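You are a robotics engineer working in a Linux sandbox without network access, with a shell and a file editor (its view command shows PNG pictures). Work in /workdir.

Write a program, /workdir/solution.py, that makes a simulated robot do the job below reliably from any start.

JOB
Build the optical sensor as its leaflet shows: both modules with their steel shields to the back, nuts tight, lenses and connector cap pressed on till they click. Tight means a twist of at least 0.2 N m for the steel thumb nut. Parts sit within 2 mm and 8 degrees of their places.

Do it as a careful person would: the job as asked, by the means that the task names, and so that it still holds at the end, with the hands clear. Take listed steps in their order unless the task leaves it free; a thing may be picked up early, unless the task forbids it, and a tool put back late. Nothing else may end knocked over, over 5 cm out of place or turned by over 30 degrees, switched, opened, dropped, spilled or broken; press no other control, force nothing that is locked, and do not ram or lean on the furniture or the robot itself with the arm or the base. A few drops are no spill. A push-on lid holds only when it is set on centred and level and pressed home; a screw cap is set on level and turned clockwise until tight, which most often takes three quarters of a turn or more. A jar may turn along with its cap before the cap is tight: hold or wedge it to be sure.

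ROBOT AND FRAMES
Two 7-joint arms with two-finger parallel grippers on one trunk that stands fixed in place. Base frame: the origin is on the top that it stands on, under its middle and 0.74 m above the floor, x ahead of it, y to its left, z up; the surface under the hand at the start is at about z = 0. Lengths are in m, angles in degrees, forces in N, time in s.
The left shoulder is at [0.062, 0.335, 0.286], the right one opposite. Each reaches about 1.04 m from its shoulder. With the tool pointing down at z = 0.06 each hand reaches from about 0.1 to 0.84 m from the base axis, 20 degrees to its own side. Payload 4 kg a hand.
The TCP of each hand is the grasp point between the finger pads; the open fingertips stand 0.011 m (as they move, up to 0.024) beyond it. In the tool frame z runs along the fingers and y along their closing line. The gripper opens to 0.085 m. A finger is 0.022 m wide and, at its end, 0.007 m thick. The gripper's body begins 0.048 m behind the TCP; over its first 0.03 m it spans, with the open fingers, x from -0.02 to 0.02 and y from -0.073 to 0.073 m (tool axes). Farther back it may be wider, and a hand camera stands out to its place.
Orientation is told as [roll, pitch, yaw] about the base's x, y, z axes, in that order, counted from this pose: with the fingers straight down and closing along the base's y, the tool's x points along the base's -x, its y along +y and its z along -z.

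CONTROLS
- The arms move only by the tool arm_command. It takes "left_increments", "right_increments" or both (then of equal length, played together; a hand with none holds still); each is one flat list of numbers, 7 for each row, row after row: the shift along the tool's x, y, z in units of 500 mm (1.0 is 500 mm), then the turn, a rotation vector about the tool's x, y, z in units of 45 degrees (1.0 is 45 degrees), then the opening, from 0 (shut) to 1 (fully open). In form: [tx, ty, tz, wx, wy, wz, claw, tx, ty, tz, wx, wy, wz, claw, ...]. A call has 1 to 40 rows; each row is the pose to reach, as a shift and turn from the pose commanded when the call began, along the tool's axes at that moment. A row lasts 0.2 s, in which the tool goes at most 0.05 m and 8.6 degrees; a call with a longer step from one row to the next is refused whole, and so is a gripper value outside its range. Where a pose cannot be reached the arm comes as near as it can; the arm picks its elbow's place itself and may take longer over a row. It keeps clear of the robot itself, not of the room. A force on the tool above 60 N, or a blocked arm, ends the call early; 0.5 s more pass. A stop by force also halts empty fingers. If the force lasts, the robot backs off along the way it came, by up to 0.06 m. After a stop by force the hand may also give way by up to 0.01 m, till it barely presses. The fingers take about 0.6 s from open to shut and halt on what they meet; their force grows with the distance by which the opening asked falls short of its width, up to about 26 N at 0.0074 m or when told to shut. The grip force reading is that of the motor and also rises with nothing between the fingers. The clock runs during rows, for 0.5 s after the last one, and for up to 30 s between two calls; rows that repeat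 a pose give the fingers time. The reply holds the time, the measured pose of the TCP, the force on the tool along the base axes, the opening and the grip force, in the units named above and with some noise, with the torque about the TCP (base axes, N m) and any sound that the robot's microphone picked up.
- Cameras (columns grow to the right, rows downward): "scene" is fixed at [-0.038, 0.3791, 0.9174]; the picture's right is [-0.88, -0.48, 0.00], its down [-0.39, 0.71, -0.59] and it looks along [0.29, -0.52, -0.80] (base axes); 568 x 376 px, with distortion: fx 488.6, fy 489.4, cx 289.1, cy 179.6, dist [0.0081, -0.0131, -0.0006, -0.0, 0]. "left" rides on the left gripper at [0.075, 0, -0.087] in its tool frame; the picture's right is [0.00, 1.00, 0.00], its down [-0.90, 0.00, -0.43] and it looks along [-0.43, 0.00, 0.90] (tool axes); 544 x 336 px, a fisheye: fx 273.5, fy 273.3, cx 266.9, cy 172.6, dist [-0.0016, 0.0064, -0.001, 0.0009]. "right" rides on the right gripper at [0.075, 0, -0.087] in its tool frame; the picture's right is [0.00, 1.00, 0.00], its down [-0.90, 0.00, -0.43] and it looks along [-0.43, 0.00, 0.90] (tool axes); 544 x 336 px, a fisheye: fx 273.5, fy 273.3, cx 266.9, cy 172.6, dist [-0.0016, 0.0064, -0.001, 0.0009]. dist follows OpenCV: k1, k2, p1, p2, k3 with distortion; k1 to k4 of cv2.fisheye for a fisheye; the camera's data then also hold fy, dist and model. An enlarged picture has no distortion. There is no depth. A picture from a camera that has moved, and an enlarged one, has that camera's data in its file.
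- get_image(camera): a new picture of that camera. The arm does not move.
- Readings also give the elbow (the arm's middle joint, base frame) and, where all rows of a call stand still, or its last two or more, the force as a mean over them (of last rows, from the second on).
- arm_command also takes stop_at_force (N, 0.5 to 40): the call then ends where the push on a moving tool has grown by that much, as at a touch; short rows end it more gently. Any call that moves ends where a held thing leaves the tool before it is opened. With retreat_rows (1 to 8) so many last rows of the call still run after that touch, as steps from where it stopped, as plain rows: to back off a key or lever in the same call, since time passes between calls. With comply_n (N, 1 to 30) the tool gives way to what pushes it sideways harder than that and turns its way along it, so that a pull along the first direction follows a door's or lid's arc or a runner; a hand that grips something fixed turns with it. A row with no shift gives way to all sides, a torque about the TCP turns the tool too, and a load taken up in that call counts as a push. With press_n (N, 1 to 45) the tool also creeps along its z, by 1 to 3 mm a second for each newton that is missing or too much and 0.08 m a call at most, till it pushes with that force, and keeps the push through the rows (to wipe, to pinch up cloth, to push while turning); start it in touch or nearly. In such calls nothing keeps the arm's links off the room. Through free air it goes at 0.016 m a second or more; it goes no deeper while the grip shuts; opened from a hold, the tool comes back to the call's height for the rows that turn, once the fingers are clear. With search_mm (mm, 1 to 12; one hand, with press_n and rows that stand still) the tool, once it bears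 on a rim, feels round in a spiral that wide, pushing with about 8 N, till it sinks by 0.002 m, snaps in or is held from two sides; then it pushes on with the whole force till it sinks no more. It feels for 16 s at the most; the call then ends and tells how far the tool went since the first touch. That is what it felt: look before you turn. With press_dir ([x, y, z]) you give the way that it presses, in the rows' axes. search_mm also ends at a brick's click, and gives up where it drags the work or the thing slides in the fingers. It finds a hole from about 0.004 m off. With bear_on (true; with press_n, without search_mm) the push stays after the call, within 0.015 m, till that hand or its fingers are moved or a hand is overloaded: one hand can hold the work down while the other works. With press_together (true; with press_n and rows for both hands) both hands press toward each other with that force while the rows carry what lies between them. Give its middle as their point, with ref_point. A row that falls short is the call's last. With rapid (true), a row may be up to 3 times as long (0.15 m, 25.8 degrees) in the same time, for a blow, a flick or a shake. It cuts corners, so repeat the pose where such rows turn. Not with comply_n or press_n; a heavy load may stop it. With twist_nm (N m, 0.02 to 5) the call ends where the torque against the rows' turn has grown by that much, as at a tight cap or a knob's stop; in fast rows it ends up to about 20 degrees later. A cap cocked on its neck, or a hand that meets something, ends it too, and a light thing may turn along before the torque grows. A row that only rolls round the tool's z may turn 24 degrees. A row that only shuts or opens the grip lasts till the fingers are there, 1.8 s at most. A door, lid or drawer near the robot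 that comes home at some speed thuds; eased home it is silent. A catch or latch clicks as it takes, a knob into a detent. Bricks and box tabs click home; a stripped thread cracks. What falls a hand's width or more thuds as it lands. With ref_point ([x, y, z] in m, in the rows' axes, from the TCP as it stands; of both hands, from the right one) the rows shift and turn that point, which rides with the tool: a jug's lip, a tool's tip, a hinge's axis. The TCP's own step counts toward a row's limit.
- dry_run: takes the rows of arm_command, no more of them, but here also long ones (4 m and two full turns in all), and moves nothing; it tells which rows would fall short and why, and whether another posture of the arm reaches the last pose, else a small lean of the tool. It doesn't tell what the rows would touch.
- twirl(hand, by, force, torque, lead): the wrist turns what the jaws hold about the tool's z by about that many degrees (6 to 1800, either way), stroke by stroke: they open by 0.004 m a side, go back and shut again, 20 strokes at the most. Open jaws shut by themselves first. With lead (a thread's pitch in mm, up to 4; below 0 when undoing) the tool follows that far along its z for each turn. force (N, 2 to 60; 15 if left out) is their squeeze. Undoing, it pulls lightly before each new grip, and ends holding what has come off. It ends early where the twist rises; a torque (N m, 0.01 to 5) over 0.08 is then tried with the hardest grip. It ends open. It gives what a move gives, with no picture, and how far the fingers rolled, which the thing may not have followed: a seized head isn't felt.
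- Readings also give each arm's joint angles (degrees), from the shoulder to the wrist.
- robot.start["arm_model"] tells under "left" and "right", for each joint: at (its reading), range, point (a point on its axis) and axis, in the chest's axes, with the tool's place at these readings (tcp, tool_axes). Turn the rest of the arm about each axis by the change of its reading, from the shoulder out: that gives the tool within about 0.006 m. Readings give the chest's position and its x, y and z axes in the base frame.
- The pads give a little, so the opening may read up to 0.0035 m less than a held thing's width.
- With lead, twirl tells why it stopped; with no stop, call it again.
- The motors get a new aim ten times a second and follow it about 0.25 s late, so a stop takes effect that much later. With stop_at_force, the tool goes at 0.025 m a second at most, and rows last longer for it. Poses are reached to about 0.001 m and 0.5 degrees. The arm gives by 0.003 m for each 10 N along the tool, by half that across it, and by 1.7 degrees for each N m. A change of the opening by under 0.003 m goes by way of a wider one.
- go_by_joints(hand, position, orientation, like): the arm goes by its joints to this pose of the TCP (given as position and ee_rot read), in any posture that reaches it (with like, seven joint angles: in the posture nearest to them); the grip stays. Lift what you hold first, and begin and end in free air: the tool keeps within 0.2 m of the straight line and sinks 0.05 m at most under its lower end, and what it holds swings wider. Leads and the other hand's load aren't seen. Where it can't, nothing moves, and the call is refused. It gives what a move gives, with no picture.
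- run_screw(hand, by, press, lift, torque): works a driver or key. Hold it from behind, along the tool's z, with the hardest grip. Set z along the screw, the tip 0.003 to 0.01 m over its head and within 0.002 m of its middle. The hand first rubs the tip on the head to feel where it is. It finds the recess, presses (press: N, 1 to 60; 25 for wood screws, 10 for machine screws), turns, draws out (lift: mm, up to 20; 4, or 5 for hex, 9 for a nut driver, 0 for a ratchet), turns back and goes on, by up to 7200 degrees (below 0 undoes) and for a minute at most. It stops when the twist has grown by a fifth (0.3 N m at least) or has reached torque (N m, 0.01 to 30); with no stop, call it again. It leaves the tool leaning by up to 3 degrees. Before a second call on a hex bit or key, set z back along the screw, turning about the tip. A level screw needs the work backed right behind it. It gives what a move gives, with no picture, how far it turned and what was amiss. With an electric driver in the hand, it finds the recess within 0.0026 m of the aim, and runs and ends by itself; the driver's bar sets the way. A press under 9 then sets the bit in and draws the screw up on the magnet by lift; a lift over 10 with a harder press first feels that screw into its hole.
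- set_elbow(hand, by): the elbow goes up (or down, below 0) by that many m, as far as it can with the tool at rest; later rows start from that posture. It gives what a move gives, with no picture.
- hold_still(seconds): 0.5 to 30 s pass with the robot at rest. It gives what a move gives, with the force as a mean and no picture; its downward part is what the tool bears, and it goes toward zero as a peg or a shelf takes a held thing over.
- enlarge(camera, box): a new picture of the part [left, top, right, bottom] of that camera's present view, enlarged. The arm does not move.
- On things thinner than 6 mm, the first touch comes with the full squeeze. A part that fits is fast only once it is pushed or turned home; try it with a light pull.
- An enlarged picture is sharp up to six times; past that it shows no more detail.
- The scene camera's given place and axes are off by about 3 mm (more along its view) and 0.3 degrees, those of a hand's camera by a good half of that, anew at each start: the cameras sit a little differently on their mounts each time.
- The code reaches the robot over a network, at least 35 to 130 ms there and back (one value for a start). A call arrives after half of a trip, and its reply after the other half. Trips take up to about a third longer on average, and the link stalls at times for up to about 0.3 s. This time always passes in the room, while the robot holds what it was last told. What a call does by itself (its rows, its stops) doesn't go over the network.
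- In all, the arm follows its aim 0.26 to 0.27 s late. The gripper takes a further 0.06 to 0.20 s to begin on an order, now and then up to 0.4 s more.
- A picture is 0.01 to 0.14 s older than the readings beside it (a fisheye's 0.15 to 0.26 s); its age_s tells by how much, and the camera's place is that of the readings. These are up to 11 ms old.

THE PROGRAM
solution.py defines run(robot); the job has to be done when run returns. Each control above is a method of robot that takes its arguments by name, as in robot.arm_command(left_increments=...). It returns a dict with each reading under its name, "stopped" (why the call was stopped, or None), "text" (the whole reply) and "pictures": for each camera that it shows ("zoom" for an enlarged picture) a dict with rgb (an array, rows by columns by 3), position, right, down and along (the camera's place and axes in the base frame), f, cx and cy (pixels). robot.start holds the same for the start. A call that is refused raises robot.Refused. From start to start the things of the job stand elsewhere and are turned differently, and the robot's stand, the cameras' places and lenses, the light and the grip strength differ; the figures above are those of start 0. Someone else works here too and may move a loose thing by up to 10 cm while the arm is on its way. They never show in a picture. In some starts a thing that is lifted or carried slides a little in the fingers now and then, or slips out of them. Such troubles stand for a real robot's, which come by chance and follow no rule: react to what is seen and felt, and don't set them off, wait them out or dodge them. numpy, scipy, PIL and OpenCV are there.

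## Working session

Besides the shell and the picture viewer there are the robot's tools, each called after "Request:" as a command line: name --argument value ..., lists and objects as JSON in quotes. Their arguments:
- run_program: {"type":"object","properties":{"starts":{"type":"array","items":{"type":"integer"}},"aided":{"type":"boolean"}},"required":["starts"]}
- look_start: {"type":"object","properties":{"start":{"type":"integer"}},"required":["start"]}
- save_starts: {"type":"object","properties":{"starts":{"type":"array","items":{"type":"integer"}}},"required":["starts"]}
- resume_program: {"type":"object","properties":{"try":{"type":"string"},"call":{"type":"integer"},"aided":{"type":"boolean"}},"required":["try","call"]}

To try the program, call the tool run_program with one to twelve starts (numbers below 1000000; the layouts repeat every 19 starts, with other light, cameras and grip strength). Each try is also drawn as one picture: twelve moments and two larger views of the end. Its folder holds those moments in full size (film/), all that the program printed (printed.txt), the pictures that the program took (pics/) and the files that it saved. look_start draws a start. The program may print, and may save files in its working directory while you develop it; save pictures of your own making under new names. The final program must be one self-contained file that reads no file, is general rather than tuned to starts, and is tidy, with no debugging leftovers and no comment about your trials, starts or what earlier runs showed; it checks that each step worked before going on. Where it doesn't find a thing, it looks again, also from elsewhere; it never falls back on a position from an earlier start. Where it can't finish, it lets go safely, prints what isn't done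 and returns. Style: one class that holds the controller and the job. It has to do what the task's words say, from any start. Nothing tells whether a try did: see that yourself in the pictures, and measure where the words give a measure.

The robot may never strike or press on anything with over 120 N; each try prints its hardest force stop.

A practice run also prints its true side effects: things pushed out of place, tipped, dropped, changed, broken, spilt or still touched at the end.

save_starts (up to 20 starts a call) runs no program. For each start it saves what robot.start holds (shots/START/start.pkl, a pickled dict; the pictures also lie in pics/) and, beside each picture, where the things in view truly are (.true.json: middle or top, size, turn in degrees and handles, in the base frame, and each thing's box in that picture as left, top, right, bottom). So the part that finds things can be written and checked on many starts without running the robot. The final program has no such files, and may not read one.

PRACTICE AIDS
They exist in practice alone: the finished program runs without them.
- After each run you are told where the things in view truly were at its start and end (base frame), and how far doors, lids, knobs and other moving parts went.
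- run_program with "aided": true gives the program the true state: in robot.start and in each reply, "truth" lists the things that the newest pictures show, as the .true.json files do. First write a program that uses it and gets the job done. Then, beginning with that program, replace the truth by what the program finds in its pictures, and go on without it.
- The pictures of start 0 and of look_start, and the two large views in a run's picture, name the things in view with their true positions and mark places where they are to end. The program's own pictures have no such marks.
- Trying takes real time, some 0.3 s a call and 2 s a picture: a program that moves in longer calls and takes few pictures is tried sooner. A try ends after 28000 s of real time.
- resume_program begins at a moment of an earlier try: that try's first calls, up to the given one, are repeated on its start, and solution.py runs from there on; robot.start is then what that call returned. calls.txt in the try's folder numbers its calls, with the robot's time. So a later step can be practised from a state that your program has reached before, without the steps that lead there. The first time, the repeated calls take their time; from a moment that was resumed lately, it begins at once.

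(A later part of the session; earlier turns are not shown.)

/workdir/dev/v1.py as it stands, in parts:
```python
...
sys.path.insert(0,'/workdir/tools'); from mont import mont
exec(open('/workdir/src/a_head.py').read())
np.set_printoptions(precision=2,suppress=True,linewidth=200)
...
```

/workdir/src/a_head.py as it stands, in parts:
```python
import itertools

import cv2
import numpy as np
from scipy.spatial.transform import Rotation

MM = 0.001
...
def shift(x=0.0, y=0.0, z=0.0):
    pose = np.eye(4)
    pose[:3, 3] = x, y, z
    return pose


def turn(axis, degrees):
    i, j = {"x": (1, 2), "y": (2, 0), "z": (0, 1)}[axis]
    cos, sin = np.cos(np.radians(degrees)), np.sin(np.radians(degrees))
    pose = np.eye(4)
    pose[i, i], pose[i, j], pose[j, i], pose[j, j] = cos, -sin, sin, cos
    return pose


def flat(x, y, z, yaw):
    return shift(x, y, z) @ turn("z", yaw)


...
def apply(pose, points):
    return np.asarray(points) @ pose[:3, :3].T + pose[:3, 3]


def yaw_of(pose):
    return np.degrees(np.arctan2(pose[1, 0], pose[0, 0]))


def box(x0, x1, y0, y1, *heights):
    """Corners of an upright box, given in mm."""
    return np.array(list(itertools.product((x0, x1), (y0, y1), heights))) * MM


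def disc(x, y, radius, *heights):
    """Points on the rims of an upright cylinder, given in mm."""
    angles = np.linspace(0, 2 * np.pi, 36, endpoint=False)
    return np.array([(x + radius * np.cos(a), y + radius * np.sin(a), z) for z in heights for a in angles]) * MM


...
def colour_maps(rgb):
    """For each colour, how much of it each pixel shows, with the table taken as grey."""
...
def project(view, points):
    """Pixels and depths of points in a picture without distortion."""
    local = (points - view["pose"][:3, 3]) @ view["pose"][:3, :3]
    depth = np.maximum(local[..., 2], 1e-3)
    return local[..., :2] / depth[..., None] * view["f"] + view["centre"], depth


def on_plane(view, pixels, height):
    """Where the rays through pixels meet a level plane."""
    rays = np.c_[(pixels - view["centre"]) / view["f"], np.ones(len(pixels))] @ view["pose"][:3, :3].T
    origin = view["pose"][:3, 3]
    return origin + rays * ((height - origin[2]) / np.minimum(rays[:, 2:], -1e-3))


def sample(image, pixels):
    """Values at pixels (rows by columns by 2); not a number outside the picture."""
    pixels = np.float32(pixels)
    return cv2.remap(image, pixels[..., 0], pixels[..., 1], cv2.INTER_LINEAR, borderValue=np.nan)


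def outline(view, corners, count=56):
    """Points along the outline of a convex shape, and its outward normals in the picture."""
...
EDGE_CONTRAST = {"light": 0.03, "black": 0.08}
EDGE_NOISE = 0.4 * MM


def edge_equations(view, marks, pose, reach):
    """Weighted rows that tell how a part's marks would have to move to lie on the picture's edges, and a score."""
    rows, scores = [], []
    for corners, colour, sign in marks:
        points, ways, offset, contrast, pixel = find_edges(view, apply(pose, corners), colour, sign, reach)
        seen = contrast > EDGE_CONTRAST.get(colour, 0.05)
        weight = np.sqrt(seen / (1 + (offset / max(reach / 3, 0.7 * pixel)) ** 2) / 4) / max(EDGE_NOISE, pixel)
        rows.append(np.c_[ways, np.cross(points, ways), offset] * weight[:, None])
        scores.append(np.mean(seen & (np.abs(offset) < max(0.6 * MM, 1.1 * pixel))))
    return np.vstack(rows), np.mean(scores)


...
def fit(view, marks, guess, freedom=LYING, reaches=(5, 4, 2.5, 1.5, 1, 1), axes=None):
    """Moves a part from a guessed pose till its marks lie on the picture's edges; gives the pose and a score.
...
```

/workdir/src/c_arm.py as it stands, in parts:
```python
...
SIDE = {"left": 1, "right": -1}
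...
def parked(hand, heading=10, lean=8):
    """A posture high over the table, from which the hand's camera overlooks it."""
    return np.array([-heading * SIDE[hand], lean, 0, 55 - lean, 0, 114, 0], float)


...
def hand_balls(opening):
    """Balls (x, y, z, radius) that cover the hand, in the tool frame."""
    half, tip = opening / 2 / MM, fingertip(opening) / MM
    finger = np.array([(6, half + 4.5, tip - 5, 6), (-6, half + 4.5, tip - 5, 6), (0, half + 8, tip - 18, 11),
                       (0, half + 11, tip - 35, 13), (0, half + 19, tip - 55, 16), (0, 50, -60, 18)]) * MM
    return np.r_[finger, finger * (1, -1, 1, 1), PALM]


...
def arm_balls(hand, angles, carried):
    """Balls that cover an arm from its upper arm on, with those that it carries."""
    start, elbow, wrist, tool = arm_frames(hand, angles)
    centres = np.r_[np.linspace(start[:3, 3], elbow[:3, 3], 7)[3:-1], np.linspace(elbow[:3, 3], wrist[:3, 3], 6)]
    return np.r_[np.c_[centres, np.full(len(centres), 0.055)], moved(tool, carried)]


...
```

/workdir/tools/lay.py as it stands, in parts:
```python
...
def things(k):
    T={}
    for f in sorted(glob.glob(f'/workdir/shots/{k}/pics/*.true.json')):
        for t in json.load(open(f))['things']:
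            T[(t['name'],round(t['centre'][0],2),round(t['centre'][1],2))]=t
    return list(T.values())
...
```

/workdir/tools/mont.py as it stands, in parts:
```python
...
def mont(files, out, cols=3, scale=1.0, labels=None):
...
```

Request:
run_program --starts '[0,1,2,5,6,9,10,14,15,17]'

```text
start 0: the program ran to its end; ended at 18 s after 22 calls; force stops 0; side effects: none; picture: runs/018_start0/film.png
truly, at the start (base frame, m): sensor base middle [0.372, -0.174, 0.028], turned -137.0 degrees; orange gasket middle [0.307, 0.025, 0.013], turned -100.0 degrees; circuit board middle [0.334, 0.237, 0.006], turned -51.0 degrees; light baffle middle [0.377, 0.128, 0.009], turned 164.0 degrees; sensor hood middle [0.459, -0.464, 0.015], turned -134.0 degrees; red emitter module middle [0.216, -0.102, 0.005], turned 159.0 degrees; yellow receiver module middle [0.103, 0.059, 0.005], turned 103.0 degrees; red lens barrel middle [0.232, -0.299, 0.009], turned -30.0 degrees; steel thumb nut middle [0.299, -0.425, 0.008], turned 6.0 degrees; yellow lens barrel middle [0.446, -0.294, 0.009], turned 39.0 degrees; steel thumb nut middle [0.153, -0.138, 0.008], turned 122.0 degrees; connector cap middle [0.18, -0.255, 0.009], turned 157.0 degrees; sensor leaflet middle [0.633, -0.108, 0.133], turned -90.0 degrees; gasket rest middle [0.307, 0.025, 0.005], turned -100.0 degrees
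truly, at the end (base frame, m): sensor base middle [0.372, -0.174, 0.028], turned -137.0 degrees; orange gasket middle [0.307, 0.025, 0.013], turned -100.0 degrees; circuit board middle [0.334, 0.237, 0.006], turned -51.0 degrees; light baffle middle [0.377, 0.128, 0.009], turned 164.0 degrees; sensor hood middle [0.459, -0.464, 0.015], turned -134.0 degrees; red emitter module middle [0.216, -0.102, 0.005], turned 159.0 degrees; yellow receiver module middle [0.103, 0.059, 0.005], turned 103.0 degrees; red lens barrel middle [0.232, -0.299, 0.009], turned -30.0 degrees; steel thumb nut middle [0.299, -0.425, 0.008], turned 6.0 degrees; yellow lens barrel middle [0.446, -0.294, 0.009], turned 39.0 degrees; steel thumb nut middle [0.153, -0.138, 0.008], turned 122.0 degrees; connector cap middle [0.18, -0.255, 0.009], turned 157.0 degrees

start 1: the program ran to its end; ended at 18 s after 22 calls; force stops 0; side effects: none; picture: runs/018_start1/film.png
truly, at the start (base frame, m): sensor base middle [0.163, -0.03, 0.028], turned 156.0 degrees; orange gasket middle [0.278, 0.145, 0.013], turned -80.0 degrees; circuit board middle [0.102, 0.163, 0.006], turned -133.0 degrees; light baffle middle [0.39, 0.026, 0.009], turned 67.0 degrees; sensor hood middle [0.325, -0.204, 0.015], turned 157.0 degrees; red emitter module middle [0.144, 0.264, 0.005], turned -50.0 degrees; yellow receiver module middle [0.151, 0.09, 0.005], turned -82.0 degrees; red lens barrel middle [0.123, -0.138, 0.009], turned -87.0 degrees; steel thumb nut middle [0.317, -0.076, 0.008], turned 72.0 degrees; yellow lens barrel middle [0.204, -0.287, 0.009], turned -99.0 degrees; steel thumb nut middle [0.203, -0.227, 0.008], turned -48.0 degrees; connector cap middle [0.248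, -0.435, 0.009], turned 122.0 degrees; sensor leaflet middle [0.533, -0.083, 0.133], turned -90.0 degrees; gasket rest middle [0.278, 0.145, 0.005], turned -80.0 degrees
truly, at the end (base frame, m): sensor base middle [0.163, -0.03, 0.028], turned 156.0 degrees; orange gasket middle [0.278, 0.145, 0.013], turned -80.0 degrees; circuit board middle [0.102, 0.163, 0.006], turned -133.0 degrees; light baffle middle [0.39, 0.026, 0.009], turned 67.0 degrees; sensor hood middle [0.325, -0.204, 0.015], turned 157.0 degrees; red emitter module middle [0.144, 0.264, 0.005], turned -50.0 degrees; yellow receiver module middle [0.151, 0.09, 0.005], turned -82.0 degrees; red lens barrel middle [0.123, -0.138, 0.009], turned -87.0 degrees; steel thumb nut middle [0.317, -0.076, 0.008], turned 72.0 degrees; yellow lens barrel middle [0.204, -0.287, 0.009], turned -99.0 degrees; steel thumb nut middle [0.203, -0.227, 0.008], turned -48.0 degrees; connector cap middle [0.248, -0.435, 0.009], turned 122.0 degrees

start 2: the program ran to its end; ended at 19 s after 22 calls; force stops 0; side effects: none; picture: runs/018_start2/film.png
truly, at the start (base frame, m): sensor base middle [0.378, -0.415, 0.028], turned -45.0 degrees; orange gasket middle [0.46, 0.095, 0.013], turned -117.0 degrees; circuit board middle [0.169, 0.014, 0.006], turned 93.0 degrees; light baffle middle [0.379, -0.064, 0.009], turned 54.0 degrees; sensor hood middle [0.456, -0.2, 0.015], turned 111.0 degrees; red emitter module middle [0.353, -0.147, 0.005], turned -162.0 degrees; yellow receiver module middle [0.115, 0.233, 0.005], turned 162.0 degrees; red lens barrel middle [0.164, -0.283, 0.009], turned 69.0 degrees; steel thumb nut middle [0.242, -0.544, 0.008], turned -68.0 degrees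; yellow lens barrel middle [0.184, -0.234, 0.009], turned 145.0 degrees; steel thumb nut middle [0.309, -0.218, 0.008], turned 15.0 degrees; connector cap middle [0.459, -0.07, 0.009], turned 149.0 degrees; sensor leaflet middle [0.635, -0.104, 0.133], turned -90.0 degrees; gasket rest middle [0.46, 0.095, 0.005], turned -117.0 degrees
truly, at the end (base frame, m): sensor base middle [0.378, -0.415, 0.028], turned -45.0 degrees; orange gasket middle [0.46, 0.095, 0.013], turned -117.0 degrees; circuit board middle [0.169, 0.014, 0.006], turned 93.0 degrees; light baffle middle [0.379, -0.064, 0.009], turned 54.0 degrees; sensor hood middle [0.456, -0.2, 0.015], turned 111.0 degrees; red emitter module middle [0.353, -0.147, 0.005], turned -162.0 degrees; yellow receiver module middle [0.115, 0.233, 0.005], turned 162.0 degrees; red lens barrel middle [0.164, -0.283, 0.009], turned 69.0 degrees; steel thumb nut middle [0.242, -0.544, 0.008], turned -68.0 degrees; yellow lens barrel middle [0.184, -0.234, 0.009], turned 145.0 degrees; steel thumb nut middle [0.309, -0.218, 0.008], turned 15.0 degrees; connector cap middle [0.459, -0.07, 0.009], turned 149.0 degrees

start 5: the program ran to its end; ended at 20 s after 22 calls; force stops 0; side effects: none; picture: runs/018_start5/film.png
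truly, at the start (base frame, m): sensor base middle [0.419, -0.191, 0.028], turned 177.0 degrees; orange gasket middle [0.398, 0.018, 0.013], turned -55.0 degrees; circuit board middle [0.514, 0.147, 0.006], turned -144.0 degrees; light baffle middle [0.375, -0.105, 0.009], turned 46.0 degrees; sensor hood middle [0.198, -0.355, 0.015], turned 74.0 degrees; red emitter module middle [0.153, 0.087, 0.005], turned 38.0 degrees; yellow receiver module middle [0.239, 0.14, 0.005], turned 148.0 degrees; red lens barrel middle [0.315, -0.274, 0.009], turned -106.0 degrees; steel thumb nut middle [0.495, -0.11, 0.008], turned -152.0 degrees; yellow lens barrel middle [0.431, -0.296, 0.009], turned -151.0 degrees; steel thumb nut middle [0.388, -0.542, 0.008], turned -2.0 degrees; connector cap middle [0.375, -0.274, 0.009], turned 155.0 degrees; gasket rest middle [0.398, 0.018, 0.005], turned -55.0 degrees; sensor leaflet middle [0.63, -0.157, 0.133], turned -88.0 degrees
truly, at the end (base frame, m): sensor base middle [0.419, -0.191, 0.028], turned 177.0 degrees; orange gasket middle [0.398, 0.018, 0.013], turned -55.0 degrees; circuit board middle [0.514, 0.147, 0.006], turned -144.0 degrees; light baffle middle [0.375, -0.105, 0.009], turned 46.0 degrees; sensor hood middle [0.198, -0.355, 0.015], turned 74.0 degrees; red emitter module middle [0.153, 0.087, 0.005], turned 38.0 degrees; yellow receiver module middle [0.239, 0.14, 0.005], turned 148.0 degrees; red lens barrel middle [0.315, -0.274, 0.009], turned -106.0 degrees; steel thumb nut middle [0.495, -0.11, 0.008], turned -152.0 degrees; yellow lens barrel middle [0.431, -0.296, 0.009], turned -151.0 degrees; steel thumb nut middle [0.388, -0.542, 0.008], turned -2.0 degrees; connector cap middle [0.375, -0.274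, 0.009], turned 155.0 degrees

start 6: the program ran to its end; ended at 18 s after 22 calls; force stops 0; side effects: none; picture: runs/018_start6/film.png
truly, at the start (base frame, m): sensor base middle [0.311, 0.167, 0.028], turned -77.0 degrees; orange gasket middle [0.464, 0.37, 0.013], turned -80.0 degrees; circuit board middle [0.367, 0.422, 0.006], turned 108.0 degrees; light baffle middle [0.121, 0.243, 0.009], turned 178.0 degrees; sensor hood middle [0.442, 0.025, 0.015], turned 121.0 degrees; red emitter module middle [0.334, 0.289, 0.005], turned 70.0 degrees; yellow receiver module middle [0.397, 0.121, 0.005], turned 115.0 degrees; red lens barrel middle [0.135, -0.115, 0.009], turned 128.0 degrees; steel thumb nut middle [0.3, -0.141, 0.008], turned -133.0 degrees; yellow lens barrel middle [0.227, -0.068, 0.009], turned 139.0 degrees; steel thumb nut middle [0.191, 0.223, 0.008], turned -59.0 degrees; connector cap middle [0.391, 0.223, 0.009], turned 83.0 degrees; gasket rest middle [0.464, 0.37, 0.005], turned -80.0 degrees; sensor leaflet middle [0.632, 0.151, 0.133], turned -90.0 degrees
truly, at the end (base frame, m): sensor base middle [0.311, 0.167, 0.028], turned -77.0 degrees; orange gasket middle [0.464, 0.37, 0.013], turned -80.0 degrees; circuit board middle [0.367, 0.422, 0.006], turned 108.0 degrees; light baffle middle [0.121, 0.243, 0.009], turned 178.0 degrees; sensor hood middle [0.442, 0.025, 0.015], turned 121.0 degrees; red emitter module middle [0.334, 0.289, 0.005], turned 70.0 degrees; yellow receiver module middle [0.397, 0.121, 0.005], turned 115.0 degrees; red lens barrel middle [0.135, -0.115, 0.009], turned 128.0 degrees; steel thumb nut middle [0.3, -0.141, 0.008], turned -133.0 degrees; yellow lens barrel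 middle [0.227, -0.068, 0.009], turned 139.0 degrees; steel thumb nut middle [0.191, 0.223, 0.008], turned -59.0 degrees; connector cap middle [0.391, 0.223, 0.009], turned 83.0 degrees

start 9: the program ran to its end; ended at 20 s after 22 calls; force stops 0; side effects: none; picture: runs/018_start9/film.png
truly, at the start (base frame, m): sensor base middle [0.251, -0.194, 0.028], turned -94.0 degrees; orange gasket middle [0.299, 0.202, 0.013], turned -82.0 degrees; circuit board middle [0.413, 0.175, 0.006], turned 70.0 degrees; light baffle middle [0.324, -0.155, 0.009], turned 133.0 degrees; sensor hood middle [0.468, -0.035, 0.015], turned -95.0 degrees; red emitter module middle [0.227, -0.043, 0.005], turned 120.0 degrees; yellow receiver module middle [0.193, 0.309, 0.005], turned 108.0 degrees; red lens barrel middle [0.354, -0.099, 0.009], turned 148.0 degrees; steel thumb nut middle [0.471, 0.077, 0.008], turned -160.0 degrees; yellow lens barrel middle [0.427, -0.272, 0.009], turned -149.0 degrees; steel thumb nut middle [0.358, 0.026, 0.008], turned 136.0 degrees; connector cap middle [0.391, -0.145, 0.009], turned -175.0 degrees; sensor leaflet middle [0.632, 0.051, 0.133], turned -90.0 degrees; gasket rest middle [0.299, 0.202, 0.005], turned -82.0 degrees
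truly, at the end (base frame, m): sensor base middle [0.251, -0.194, 0.028], turned -94.0 degrees; orange gasket middle [0.299, 0.202, 0.013], turned -82.0 degrees; circuit board middle [0.413, 0.175, 0.006], turned 70.0 degrees; light baffle middle [0.324, -0.155, 0.009], turned 133.0 degrees; sensor hood middle [0.468, -0.035, 0.015], turned -95.0 degrees; red emitter module middle [0.227, -0.043, 0.005], turned 120.0 degrees; yellow receiver module middle [0.193, 0.309, 0.005], turned 108.0 degrees; red lens barrel middle [0.354, -0.099, 0.009], turned 148.0 degrees; steel thumb nut middle [0.471, 0.077, 0.008], turned -160.0 degrees; yellow lens barrel middle [0.427, -0.272, 0.009], turned -149.0 degrees; steel thumb nut middle [0.358, 0.026, 0.008], turned 136.0 degrees; connector cap middle [0.391, -0.145, 0.009], turned -175.0 degrees

start 10: the program ran to its end; ended at 19 s after 22 calls; force stops 0; side effects: none; picture: runs/018_start10/film.png
truly, at the start (base frame, m): sensor base middle [0.351, 0.061, 0.028], turned -146.0 degrees; orange gasket middle [0.404, 0.218, 0.013], turned -100.0 degrees; circuit board middle [0.26, 0.472, 0.006], turned 136.0 degrees; light baffle middle [0.097, 0.024, 0.009], turned -175.0 degrees; sensor hood middle [0.39, -0.233, 0.015], turned -93.0 degrees; red emitter module middle [0.19, 0.139, 0.005], turned 126.0 degrees; yellow receiver module middle [0.216, 0.396, 0.005], turned -41.0 degrees; red lens barrel middle [0.207, 0.033, 0.009], turned -171.0 degrees; steel thumb nut middle [0.376, -0.113, 0.008], turned -90.0 degrees; yellow lens barrel middle [0.402, -0.342, 0.009], turned -65.0 degrees; steel thumb nut middle [0.112, -0.063, 0.008], turned -140.0 degrees; connector cap middle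 [0.286, -0.076, 0.009], turned 140.0 degrees; sensor leaflet middle [0.567, 0.059, 0.133], turned -93.0 degrees; gasket rest middle [0.404, 0.218, 0.005], turned -100.0 degrees
truly, at the end (base frame, m): sensor base middle [0.351, 0.061, 0.028], turned -146.0 degrees; orange gasket middle [0.404, 0.218, 0.013], turned -100.0 degrees; circuit board middle [0.26, 0.472, 0.006], turned 136.0 degrees; light baffle middle [0.097, 0.024, 0.009], turned -175.0 degrees; sensor hood middle [0.39, -0.233, 0.015], turned -93.0 degrees; red emitter module middle [0.19, 0.139, 0.005], turned 126.0 degrees; yellow receiver module middle [0.216, 0.396, 0.005], turned -41.0 degrees; red lens barrel middle [0.207, 0.033, 0.009], turned -171.0 degrees; steel thumb nut middle [0.376, -0.113, 0.008], turned -90.0 degrees; yellow lens barrel middle [0.402, -0.342, 0.009], turned -65.0 degrees; steel thumb nut middle [0.112, -0.063, 0.008], turned -140.0 degrees; connector cap middle [0.286, -0.076, 0.009], turned 140.0 degrees

start 14: the program ran to its end; ended at 21 s after 22 calls; force stops 0; side effects: none; picture: runs/018_start14/film.png
truly, at the start (base frame, m): sensor base middle [0.24, 0.003, 0.028], turned -112.0 degrees; orange gasket middle [0.324, 0.217, 0.013], turned -89.0 degrees; circuit board middle [0.16, -0.147, 0.006], turned -90.0 degrees; light baffle middle [0.124, 0.089, 0.009], turned 27.0 degrees; sensor hood middle [0.283, -0.391, 0.015], turned 40.0 degrees; red emitter module middle [0.267, 0.32, 0.005], turned 62.0 degrees; yellow receiver module middle [0.155, 0.378, 0.005], turned -145.0 degrees; red lens barrel middle [0.307, -0.129, 0.009], turned 104.0 degrees; steel thumb nut middle [0.075, -0.202, 0.008], turned -41.0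 degrees; yellow lens barrel middle [0.285, -0.192, 0.009], turned 0.0 degrees; steel thumb nut middle [0.137, 0.144, 0.008], turned 64.0 degrees; connector cap middle [0.199, 0.163, 0.009], turned -85.0 degrees; sensor leaflet middle [0.508, 0.001, 0.133], turned -83.0 degrees; gasket rest middle [0.324, 0.217, 0.005], turned -89.0 degrees
truly, at the end (base frame, m): sensor base middle [0.24, 0.003, 0.028], turned -112.0 degrees; orange gasket middle [0.324, 0.217, 0.013], turned -89.0 degrees; circuit board middle [0.16, -0.147, 0.006], turned -90.0 degrees; light baffle middle [0.124, 0.089, 0.009], turned 27.0 degrees; sensor hood middle [0.283, -0.391, 0.015], turned 40.0 degrees; red emitter module middle [0.267, 0.32, 0.005], turned 62.0 degrees; yellow receiver module middle [0.155, 0.378, 0.005], turned -145.0 degrees; red lens barrel middle [0.307, -0.129, 0.009], turned 104.0 degrees; steel thumb nut middle [0.075, -0.202, 0.008], turned -41.0 degrees; yellow lens barrel middle [0.285, -0.192, 0.009], turned 0.0 degrees; steel thumb nut middle [0.137, 0.144, 0.008], turned 64.0 degrees; connector cap middle [0.199, 0.163, 0.009], turned -85.0 degrees

start 15: the program ran to its end; ended at 18 s after 22 calls; force stops 0; side effects: none; picture: runs/018_start15/film.png
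truly, at the start (base frame, m): sensor base middle [0.44, 0.08, 0.028], turned 70.0 degrees; orange gasket middle [0.449, 0.398, 0.013], turned -72.0 degrees; circuit board middle [0.24, 0.501, 0.006], turned -128.0 degrees; light baffle middle [0.317, -0.098, 0.009], turned 44.0 degrees; sensor hood middle [0.118, 0.005, 0.015], turned -123.0 degrees; red emitter module middle [0.455, 0.297, 0.005], turned 5.0 degrees; yellow receiver module middle [0.197, 0.286, 0.005], turned 48.0 degrees; red lens barrel middle [0.393, -0.153, 0.009], turned -46.0 degrees; steel thumb nut middle [0.473, -0.094, 0.008], turned 47.0 degrees; yellow lens barrel middle [0.453, -0.202, 0.009], turned 3.0 degrees; steel thumb nut middle [0.197, 0.108, 0.008], turned 0.0 degrees; connector cap middle [0.292, -0.052, 0.009], turned -99.0 degrees; sensor leaflet middle [0.63, 0.156, 0.133], turned -91.0 degrees; gasket rest middle [0.449, 0.398, 0.005], turned -72.0 degrees
truly, at the end (base frame, m): sensor base middle [0.44, 0.08, 0.028], turned 70.0 degrees; orange gasket middle [0.449, 0.398, 0.013], turned -72.0 degrees; circuit board middle [0.24, 0.501, 0.006], turned -128.0 degrees; light baffle middle [0.317, -0.098, 0.009], turned 44.0 degrees; sensor hood middle [0.118, 0.005, 0.015], turned -123.0 degrees; red emitter module middle [0.455, 0.297, 0.005], turned 5.0 degrees; yellow receiver module middle [0.197, 0.286, 0.005], turned 48.0 degrees; red lens barrel middle [0.393, -0.153, 0.009], turned -46.0 degrees; steel thumb nut middle [0.473, -0.094, 0.008], turned 47.0 degrees; yellow lens barrel middle [0.453, -0.202, 0.009], turned 3.0 degrees; steel thumb nut middle [0.197, 0.108, 0.008], turned 0.0 degrees; connector cap middle [0.292, -0.052, 0.009], turned -99.0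 degrees

start 17: the program ran to its end; ended at 18 s after 22 calls; force stops 0; side effects: none; picture: runs/018_start17/film.png
truly, at the start (base frame, m): sensor base middle [0.183, 0.019, 0.028], turned 24.0 degrees; orange gasket middle [0.34, 0.056, 0.013], turned -67.0 degrees; circuit board middle [-0.005, 0.147, 0.006], turned 29.0 degrees; light baffle middle [0.125, 0.183, 0.009], turned 113.0 degrees; sensor hood middle [0.305, -0.216, 0.015], turned -74.0 degrees; red emitter module middle [0.124, 0.109, 0.005], turned 88.0 degrees; yellow receiver module middle [0.259, 0.185, 0.005], turned -154.0 degrees; red lens barrel middle [0.237, -0.085, 0.009], turned 154.0 degrees; steel thumb nut middle [0.307, -0.107, 0.008], turned 63.0 degrees; yellow lens barrel middle [-0.007, -0.27, 0.009], turned -13.0 degrees; steel thumb nut middle [0.353, -0.117, 0.008], turned -170.0 degrees; connector cap middle [0.218, -0.335, 0.009], turned -60.0 degrees; sensor leaflet middle [0.532, -0.049, 0.133], turned -90.0 degrees; gasket rest middle [0.34, 0.056, 0.005], turned -67.0 degrees
truly, at the end (base frame, m): sensor base middle [0.183, 0.019, 0.028], turned 24.0 degrees; orange gasket middle [0.34, 0.056, 0.013], turned -67.0 degrees; circuit board middle [-0.005, 0.147, 0.006], turned 29.0 degrees; light baffle middle [0.125, 0.183, 0.009], turned 113.0 degrees; sensor hood middle [0.305, -0.216, 0.015], turned -74.0 degrees; red emitter module middle [0.124, 0.109, 0.005], turned 88.0 degrees; yellow receiver module middle [0.259, 0.185, 0.005], turned -154.0 degrees; red lens barrel middle [0.237, -0.085, 0.009], turned 154.0 degrees; steel thumb nut middle [0.307, -0.107, 0.008], turned 63.0 degrees; yellow lens barrel middle [-0.007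, -0.27, 0.009], turned -13.0 degrees; steel thumb nut middle [0.353, -0.117, 0.008], turned -170.0 degrees; connector cap middle [0.218, -0.335, 0.009], turned -60.0 degrees
```

```bash
cd /workdir; python3 - <<'E'
s=open('src/a_head.py').read()
s=s.replace("import itertools\n","import itertools\nfrom types import SimpleNamespace\n")
s=s.replace("from scipy.spatial.transform","from scipy.sparse.csgraph import dijkstra\nfrom scipy.spatial.transform")
s=s.replace('''def sample(image, pixels):''','''def in_sight(view, points):
    """Which points lie in the picture and not behind the robot."""
    pixels = project(view, points)[0]
    inside = np.all((pixels > 4) & (pixels < np.array(view["maps"]["light"].shape[::-1]) - 5), 1)
    rays, balls = points - view["pose"][:3, 3], view["balls"][:, :3] - view["pose"][:3, 3]
    along = np.clip(rays @ balls.T / np.sum(rays ** 2, 1, keepdims=True), 0, 1)
    misses = np.linalg.norm(along[..., None] * rays[:, None] - balls, axis=2) > view["balls"][:, 3]
    return inside & misses.all(1)


def sample(image, pixels):''')
s=s.replace('''    rows, scores = [], []
''','''    rows, hits, sights = [], [], []
''')
s=s.replace('''        seen = contrast > EDGE_CONTRAST.get(colour, 0.05)
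''','''        sight = in_sight(view, points)
        seen = sight & (contrast > EDGE_CONTRAST.get(colour, 0.05))
''')
s=s.replace('''        scores.append(np.mean(seen & (np.abs(offset) < max(0.6 * MM, 1.1 * pixel))))
    return np.vstack(rows), np.mean(scores)''','''        hits.append(seen & (np.abs(offset) < max(0.6 * MM, 1.1 * pixel)))
        sights.append(sight)
    return np.vstack(rows), np.mean(hits) / max(np.mean(sights), view["least"])''')
s+='''

def holes(view):
    """How much darker each pixel is than the darkest spot of a nut's face round it."""
    radius = int(0.0075 * view["f"] * -view["pose"][2, 2] / view["pose"][2, 3]) + 1
    ring = cv2.circle(np.zeros((2 * radius + 1,) * 2, np.uint8), (radius, radius), radius, 1)
    return cv2.erode(view["maps"]["light"], ring) - view["maps"]["light"]


def footprint(view, pixels, height):
    """Middle, sides (the longer first) and heading of the least rectangle round pixels, cast on a level plane."""
    middle, sides, heading = cv2.minAreaRect(np.float32(on_plane(view, pixels, height)[:, :2] / MM))
    return np.array(middle) * MM, np.sort(sides)[::-1] * MM, heading + 90 * (sides[0] < sides[1])


def guesses(view, part, level):
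    """Poses in which a part would show as one of the picture's patches of its colour."""
    body = np.vstack([corners for corners, colour, sign in part.marks if colour == part.colour and sign >= 0]
                     or [part.marks[-1][0]])
    height = level + body[:, 2].mean()
    amount = holes(view) if part.colour == "hole" else view["maps"][part.colour]
    found = []
    for least in PATCH_LEVELS.get(part.colour, (0.1, 0.22)):
        mask = cv2.morphologyEx(np.uint8(amount > least), cv2.MORPH_CLOSE, np.ones((5, 5), np.uint8))
        for contour in cv2.findContours(mask, cv2.RETR_LIST, cv2.CHAIN_APPROX_NONE)[0]:
            if len(contour) < 6:
                continue
            middle, sides, heading = footprint(view, contour[:, 0], height)
            if not 0.4 < sides[0] / np.ptp(body[:, :2], axis=0).max() < 2:
                continue
            for yaw in heading + np.arange(0, 360, 45)[:max(1, part.alike // 45)]:
                pose = flat(*middle, level, yaw)
                for _ in range(2):
                    own_middle, own_sides, _ = footprint(view, project(view, apply(pose, body))[0], height)
                    pose = shift(*middle - own_middle) @ pose
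                if np.all(np.abs(sides - own_sides) < 0.25 * own_sides + 4 * MM) and not any(
                        part.apart(pose, other) < 2 * MM for other in found):
                    found.append(pose)
    return found
'''
s=s.replace('EDGE_NOISE = 0.4 * MM\n','EDGE_NOISE = 0.4 * MM\nPATCH_LEVELS = {"black": (0.4, 0.55), "hole": (0.06,)}\n')
s=s.replace("part.apart(pose, other)","apart(part, pose, other)")
open('src/a_head.py','w').write(s)
E
cat > src/b_parts.py <<'E'


# ---------------------------------------------------------------- the things of the job
# Each frame lies in the middle of its part's underside. On the base, x points to the connector and y to the back.

def part(bounds, colour, marks, seat=(0, 0, 0), entry=0, tips=0, turns=(0, 180), alike=360):
    """bounds: a box round it; marks: outlines that show, as (corners, colour, side of the colour); seat: its place
    on the base; entry: the height at which it may first touch on the way there; tips: the fingertips' height on it;
    turns: how the hand may stand to the base to set it in, best first; alike: the turn after which it looks the same.
    """
    return SimpleNamespace(bounds=bounds, colour=colour, marks=marks, seat=shift(*np.array(seat) * MM),
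                           entry=entry * MM, tips=tips * MM, turns=turns, alike=alike)


def module(colour, x):
    marks = [(box(-7.1, 7.1, -12.6, 12.6, 3, 6.7), colour, 1), (box(-5.5, 5.5, 2.25, 11, 6.7, 8.3), colour, -1),
             (disc(0, -4.1, 2.8, 7.6), colour, -1)]
    return part(box(-7.5, 7.5, -13, 13, 0, 9), colour, marks, (x, 0, 20), 25, 3.2, (0, 180, 90, 270))


def nut(x):
    marks = [(disc(0, 0, 11.9, 15.3), "light", 0), (disc(0, 0, 3.65, 15.3), "light", -1)]
    return part(box(-12.2, 12.2, -12.2, 12.2, 0, 15), "hole", marks, (x, 0, 42.6), 57, 4, range(0, 360, 30), 15)


def lens(colour, x):
    marks = [(disc(0, 0, 11.75, 2.3, 15.6), colour, 1), (disc(0, 0, 9, 17), colour, -1)]
    return part(box(-12, 12, -12, 12, 0, 18), colour, marks, (x, 0, 39.3), 45, 7, alike=15)


PARTS = {
    "base": part(box(-64, 103, -28, 28, 0, 58), "blue",
                 [(box(-63.7, 63.7, -27.7, 27.7, 1.2, 7.2), "blue", 1), (box(55, 102.7, -14.7, 14.7, 1.2, 7.2), "blue", 1),
                  (np.r_[disc(88, 0, 9.1, 8, 12), disc(88, 0, 5.7, 20)], "blue", -1),
                  (box(-35, 35, -19, 19, 8, 12), "blue", -1)], tips=1),
    "gasket": part(box(-64, 64, -28, 28, 0, 5), "orange", [(box(-64, 64, -27.9, 27.9, 1.5, 5), "orange", 1)],
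                   (0, 0, 8), 57, 0.7, alike=180),
    "board": part(box(-36, 36, -20, 20, 0, 12), "green",
                  [(box(-36, 36, -20, 20, 8), "green", 1), (box(-25, -13, -10, 10, 8.3), "red", 1),
                   (box(13, 25, -10, 10, 8.3), "yellow", 1)], (0, 0, 12), 22, 2),
    "red module": module("red", -19),
    "yellow module": module("yellow", 19),
    "baffle": part(box(-4, 4, -16.5, 16.5, 0, 17), "black", [(box(-3.7, 3.7, -16.3, 16.3, 0, 15.5), "black", 1)],
                   (0, 0, 20), 29, 11, (90, 270, 0, 180), 180),
    "hood": part(box(-64, 64, -28, 28, 0, 30), "blue",
                 [(box(-64, 64, -28, 28, 1, 30), "blue", 1), (disc(-19, 0, 15, 30.2), "red", 1),
                  (disc(19, 0, 15, 30.2), "yellow", 1)], (0, 0, 13), 57, 12),
    "first nut": nut(-52),
    "second nut": nut(52),
    "red lens": lens("red", -19),
    "yellow lens": lens("yellow", 19),
    "cap": part(box(-10, 10, -10, 10, 0, 17), "black", [(disc(0, 0, 9.55, 0, 14.3), "black", 1)],
                (88, 0, 11.1), 21, 7, alike=15),
}
REST = box(-56, 56, -31, 31, 0, 10)

# The leaflet's frame lies under the middle of its lower edge; it is known by its figure "from above".
FACE = turn("x", 61.5)
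LEAFLET = part(box(-212, 212, -40, 306, -150, 4), "blue",
               [(apply(FACE, corners), colour, 1) for corners, colour in (
                   (box(8, 148, 19, 82, 0), "blue"), (box(140, 190, 34, 67, 0), "blue"),
                   (disc(57, 50, 16, 0), "red"), (disc(99, 50, 16, 0), "yellow"))])


def apart(part, pose, other):
    """How far a part's corners lie apart in two poses, at most; turns that don't show are left out."""
    yaw = yaw_of(np.linalg.inv(other) @ pose)
    other = other @ turn("z", yaw if part.alike < 90 else round(yaw / part.alike) * part.alike)
    return np.linalg.norm(apply(pose, part.bounds) - apply(other, part.bounds), axis=1).max()
E
cat > dev/lib.py <<'E'
import pickle,sys,time,json,glob,os
sys.path.insert(0,'/workdir/tools'); from mont import mont; from lay import things
for f in ('a_head','b_parts','c_arm'): exec(open(f'/workdir/src/{f}.py').read())
np.set_printoptions(precision=2,suppress=True,linewidth=200)
TN={'base':'sensor base','gasket':'orange gasket','board':'circuit board','red module':'red emitter module','yellow module':'yellow receiver module','baffle':'light baffle','hood':'sensor hood','first nut':'steel thumb nut','second nut':'steel thumb nut','red lens':'red lens barrel','yellow lens':'yellow lens barrel','cap':'connector cap','leaflet':'sensor leaflet'}
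def tposes(T,name):
    out=[]
    for t in T:
        if t['name']==TN[name]:
            P=flat(*t['centre'][:2],t['foot_top_z'][0],t['yaw'])
            out.append(P@shift(-0.0195) if name=='base' else P@shift(0,-0.1) if name=='leaflet' else P)
    return out
def mkview(p,balls=np.zeros((0,4)),least=0.7):
    u,_,vt=np.linalg.svd(np.c_[p['right'],p['down'],p['along']]); T=shift(*p['position']); T[:3,:3]=u@vt
    return dict(pose=T,f=p['f'],centre=np.array([p['cx'],p['cy']]),maps=colour_maps(p['rgb']),rgb=p['rgb'],balls=balls,least=least)
def draw(v,marks,pose,im=None,k=1.0,col=(0,255,255)):
    if im is None: im=cv2.resize(v['rgb'],None,fx=k,fy=k,interpolation=cv2.INTER_CUBIC)
    for c,_,_ in marks:
        X=outline(v,apply(pose,c),120)[0]
        for u,s in zip(np.round((project(v,X)[0]+.5)*k-.5).astype(int),in_sight(v,X)):
            if 0<=u[0]<im.shape[1] and 0<=u[1]<im.shape[0]: im[u[1],u[0]]=col if s else (255,0,255)
    return im
E
cat > dev/t2.py <<'E'
exec(open('/workdir/dev/lib.py').read())
from collections import defaultdict
good=defaultdict(list); bad=defaultdict(list); t0=time.time()
ALL={**PARTS,'leaflet':LEAFLET}; del ALL['second nut']
for d in sorted(glob.glob('/workdir/runs/018_*')):
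    k=int(d.split('start')[1]); T=things(k%19); L=pickle.load(open(d+'/s1.pkl','rb')); best=defaultdict(list)
    for i,l in enumerate(L):
        if l['tag'] in('raw','wall'): continue
        v=mkview(l['pic'],np.vstack([arm_balls(h,parked(h),hand_balls(0)[:-3]) for h in SIDE]))
        for n,p in ALL.items():
            if l['tag']=='wide' and n not in('leaflet','base','hood','gasket','board'): continue
            for g in guesses(v,p,0.01 if n=='gasket' else 0):
                P,s=fit(v,p.marks,g); e=[apart(p,P,q) for q in tposes(T,n)]; j=np.argmin(e)
                if e[j]<(0.03 if n=='leaflet' else 0.007): best[n,j].append(s)
                else: bad[n].append((round(s,2),k,i,int(e[j]*1000)))
    for n in ALL:
        for j in range(len(tposes(T,n))): good[n].append((round(max(best[n,j],default=0),2),k,len(best[n,j])))
print(time.time()-t0)
for n in ALL: print(n,'good',[(float(a),b,c) for a,b,c in sorted(good[n])[:4]],'\n    bad',len(bad[n]),[(float(a),*b) for a,*b in sorted(bad[n])[::-1][:6]])
E
python3 dev/t2.py
```

```text
338.8155221939087
base good [(0.85, 14, 5), (0.86, 15, 7), (0.87, 1, 6), (0.87, 5, 5)] 
    bad 1248 [(0.83, 14, 11, 7), (0.8, 14, 10, 7), (0.78, 14, 16, 7), (0.78, 14, 13, 7), (0.49, 1, 1, 17), (0.44, 1, 10, 12)]
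gasket good [(1.0, 0, 8), (1.0, 1, 7), (1.0, 2, 6), (1.0, 5, 8)] 
    bad 226 [(0.96, 14, 10, 9), (0.93, 14, 18, 8), (0.69, 0, 8, 17), (0.62, 17, 16, 13), (0.22, 0, 10, 488), (0.21, 15, 1, 558)]
board good [(0.0, 0, 0), (0.0, 2, 0), (0.0, 5, 0), (0.0, 6, 0)] 
    bad 44 [(0.39, 1, 15, 83), (0.39, 1, 15, 83), (0.32, 17, 15, 86), (0.23, 15, 4, 7), (0.23, 1, 10, 91), (0.17, 15, 7, 93)]
red module good [(0.7, 5, 4), (0.75, 15, 5), (0.77, 1, 2), (0.82, 10, 7)] 
    bad 1957 [(0.6, 14, 18, 7), (0.59, 14, 15, 7), (0.56, 6, 7, 34), (0.56, 6, 6, 34), (0.54, 0, 16, 32), (0.52, 9, 16, 33)]
yellow module good [(0.0, 14, 0), (0.48, 2, 1), (0.49, 9, 2), (0.57, 0, 3)] 
    bad 1967 [(0.6, 14, 18, 9), (0.51, 9, 18, 34), (0.51, 9, 15, 34), (0.5, 5, 6, 303), (0.5, 1, 16, 425), (0.5, 1, 16, 418)]
baffle good [(0.98, 0, 5), (1.0, 1, 9), (1.0, 2, 9), (1.0, 5, 5)] 
    bad 1326 [(1.0, 14, 15, 8), (1.0, 14, 15, 8), (0.96, 10, 7, 369), (0.96, 10, 7, 369), (0.96, 10, 7, 369), (0.91, 1, 17, 281)]
hood good [(0.0, 5, 0), (0.0, 14, 0), (0.81, 0, 2), (0.82, 6, 9)] 
    bad 1332 [(0.76, 14, 10, 7), (0.7, 14, 11, 7), (0.67, 14, 17, 7), (0.65, 14, 17, 7), (0.64, 14, 14, 7), (0.33, 17, 8, 143)]
first nut good [(0.8, 14, 1), (0.8, 15, 2), (0.83, 6, 4), (0.85, 5, 1)] 
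    bad 1455 [(0.75, 14, 15, 8), (0.7, 14, 3, 191), (0.68, 0, 13, 180), (0.65, 5, 16, 107), (0.64, 2, 8, 124), (0.63, 15, 18, 358)]
red lens good [(0.62, 5, 3), (0.63, 14, 4), (0.65, 9, 2), (0.66, 10, 6)] 
    bad 96 [(0.66, 17, 16, 125), (0.64, 0, 17, 283), (0.63, 17, 13, 125), (0.62, 1, 16, 226), (0.57, 6, 8, 336), (0.57, 6, 6, 336)]
yellow lens good [(0.61, 0, 3), (0.61, 14, 5), (0.62, 5, 3), (0.62, 15, 2)] 
    bad 74 [(0.64, 6, 6, 229), (0.63, 9, 16, 225), (0.63, 0, 17, 190), (0.62, 17, 16, 316), (0.62, 17, 13, 316), (0.62, 1, 16, 133)]
cap good [(0.93, 1, 2), (0.93, 9, 2), (0.96, 15, 6), (0.98, 2, 3)] 
    bad 307 [(1.0, 14, 18, 8), (1.0, 14, 15, 7), (0.7, 0, 16, 382), (0.66, 6, 6, 244), (0.61, 9, 16, 227), (0.61, 2, 17, 143)]
leaflet good [(0.73, 5, 5), (0.88, 10, 10), (0.88, 14, 9), (0.88, 15, 8)] 
    bad 507 [(0.29, 1, 11, 841), (0.29, 1, 10, 840), (0.27, 17, 10, 838), (0.27, 14, 10, 835), (0.26, 17, 11, 838), (0.24, 9, 11, 813)]
```

```bash
cd /workdir; cat > dev/t3.py <<'E'
exec(open('/workdir/dev/lib.py').read())
ims=[];lab=[]
for n in sys.argv[1:]:
  n=n.replace('_',' '); p=PARTS[n]; c=0
  for d in sorted(glob.glob('/workdir/runs/018_*'))[::2]:
    k=int(d.split('start')[1]); T=things(k%19); L=pickle.load(open(d+'/s1.pkl','rb')); P=tposes(T,n)[0]
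    for l in sorted([l for l in L if l['tag']=='tile'],key=lambda l:np.linalg.norm(np.subtract(l['at'],P[:3,3])))[:1]:
        v=mkview(l['pic'],np.vstack([arm_balls(h,parked(h),hand_balls(0)[:-3]) for h in SIDE])); Q,s=fit(v,p.marks,P)
        u,dp=project(v,Q[:3,3]); r=int((np.linalg.norm(p.bounds,axis=1).max()+0.006)*v['f']/dp); k2=190/(2*r)
        M=np.array([[k2,0,95-k2*u[0]],[0,k2,95-k2*u[1]]]); cr=lambda im:cv2.warpAffine(im,M,(190,190),flags=cv2.INTER_CUBIC)
        a=cr(v['rgb']); 
        for cc,_,_ in p.marks:
            for q in (project(v,outline(v,apply(Q,cc),40)[0])[0]@M[:,:2].T+M[:,2]).round().astype(int): cv2.circle(a,tuple(int(x) for x in q),0,(0,255,255))
        m=holes(v) if p.colour=='hole' else v['maps'][p.colour]
        ims+=[a,cv2.applyColorMap(np.uint8(np.clip(cr(m)*400,0,255)),cv2.COLORMAP_JET)[...,::-1].copy()]; lab+=[f'{k} {s:.2f}',f'{dp/v["f"]*1000:.2f}']
mont(ims,'/workdir/out/a.png',10,0.9,lab)
E
python3 dev/t3.py board yellow_module red_module red_lens yellow_lens hood
```

```text
(no output)
```

View /workdir/out/a.png

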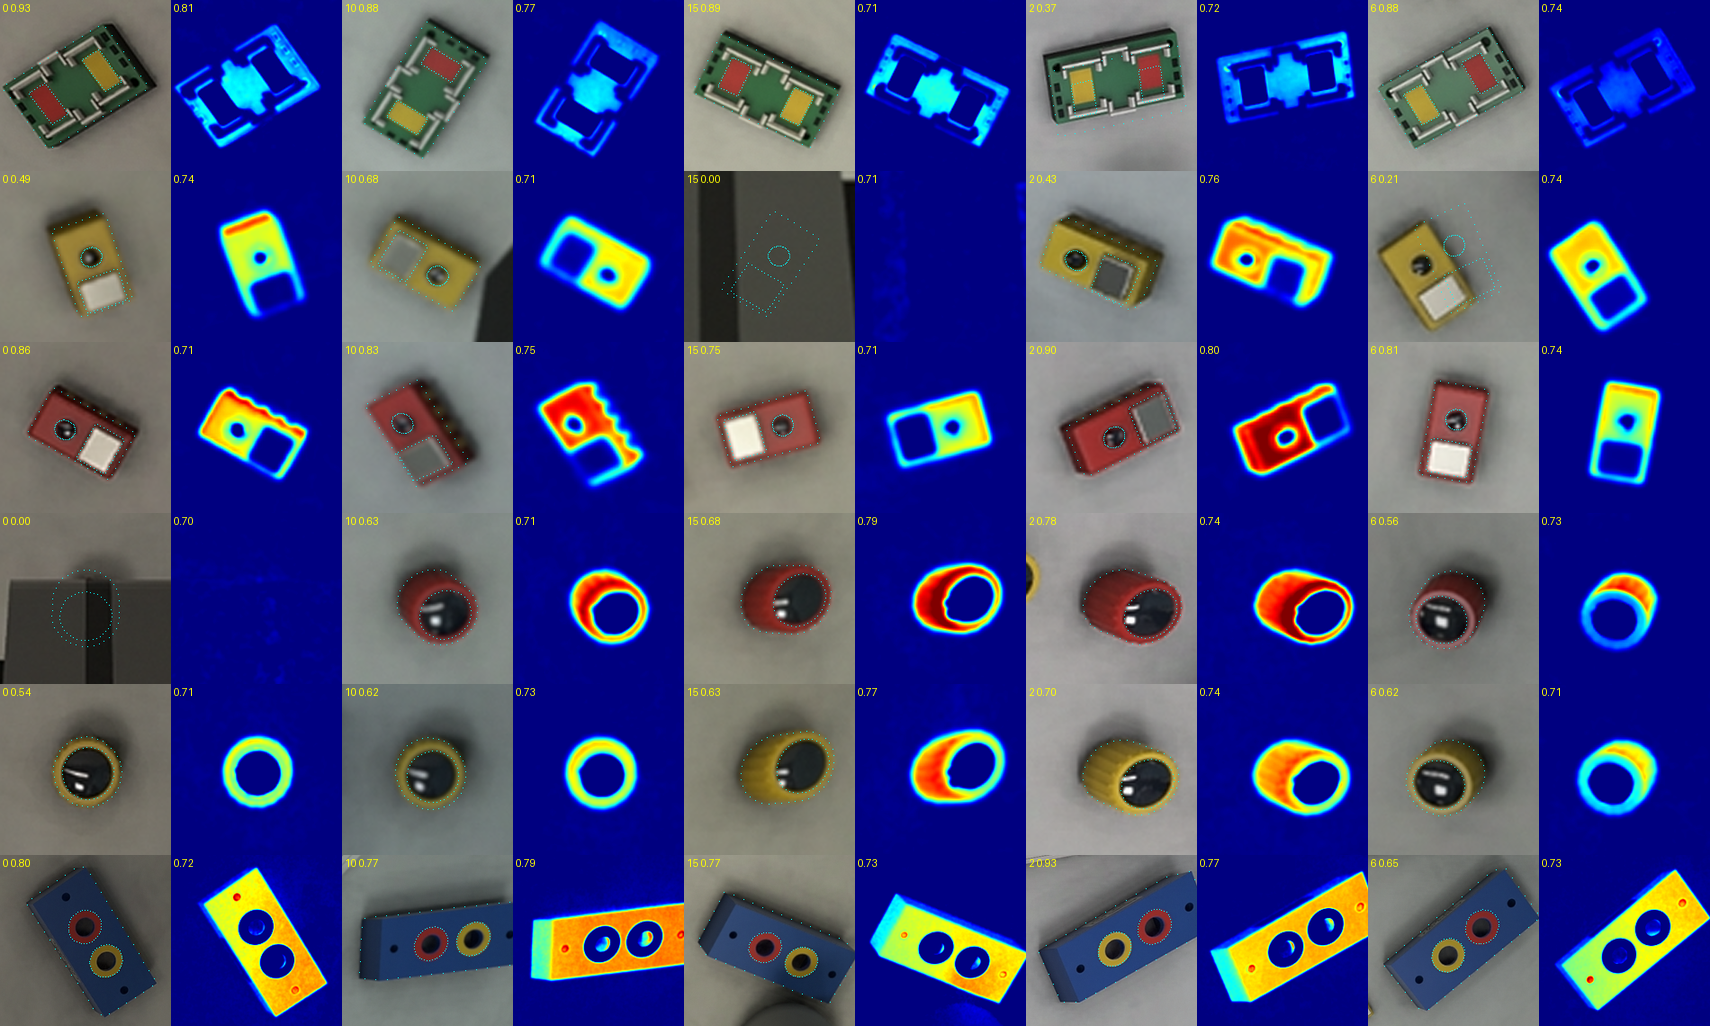

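```bash
cd /workdir; cat > dev/t4.py <<'E'
exec(open('/workdir/dev/lib.py').read())
ims=[];lab=[]
for d in sorted(glob.glob('/workdir/runs/018_*')):
    k=int(d.split('start')[1]); L=pickle.load(open(d+'/s1.pkl','rb')); v=mkview([l for l in L if l['tag']=='wall'][0]['pic'])
    ys=np.arange(-0.34,-0.92,-0.002); xs=np.linspace(0.55,0.15,100)
    G=np.stack([*np.meshgrid(xs,ys,indexing='ij'),np.zeros((100,len(ys)))],-1); px=project(v,G)[0]
    im=cv2.remap(v['rgb'],*np.float32(px).transpose(2,0,1),cv2.INTER_LINEAR); pl=np.full((90,len(ys),3),255,np.uint8)
    for m,c,s in (('light',(0,0,0),40),('blue',(0,0,255),200)):
        pr=np.nanmedian(sample(v['maps'][m],px),0); pr=np.nan_to_num(pr-pr[0])
        cv2.polylines(pl,[np.c_[np.arange(len(ys)),45-pr*s].astype(np.int32)],False,c)
    ims.append(np.vstack([im,pl])); lab.append(str(k))
mont(ims,'/workdir/out/a.png',5,1.1,lab)
E
python3 dev/t4.py 2>/dev/null
```

```text
(no output)
```

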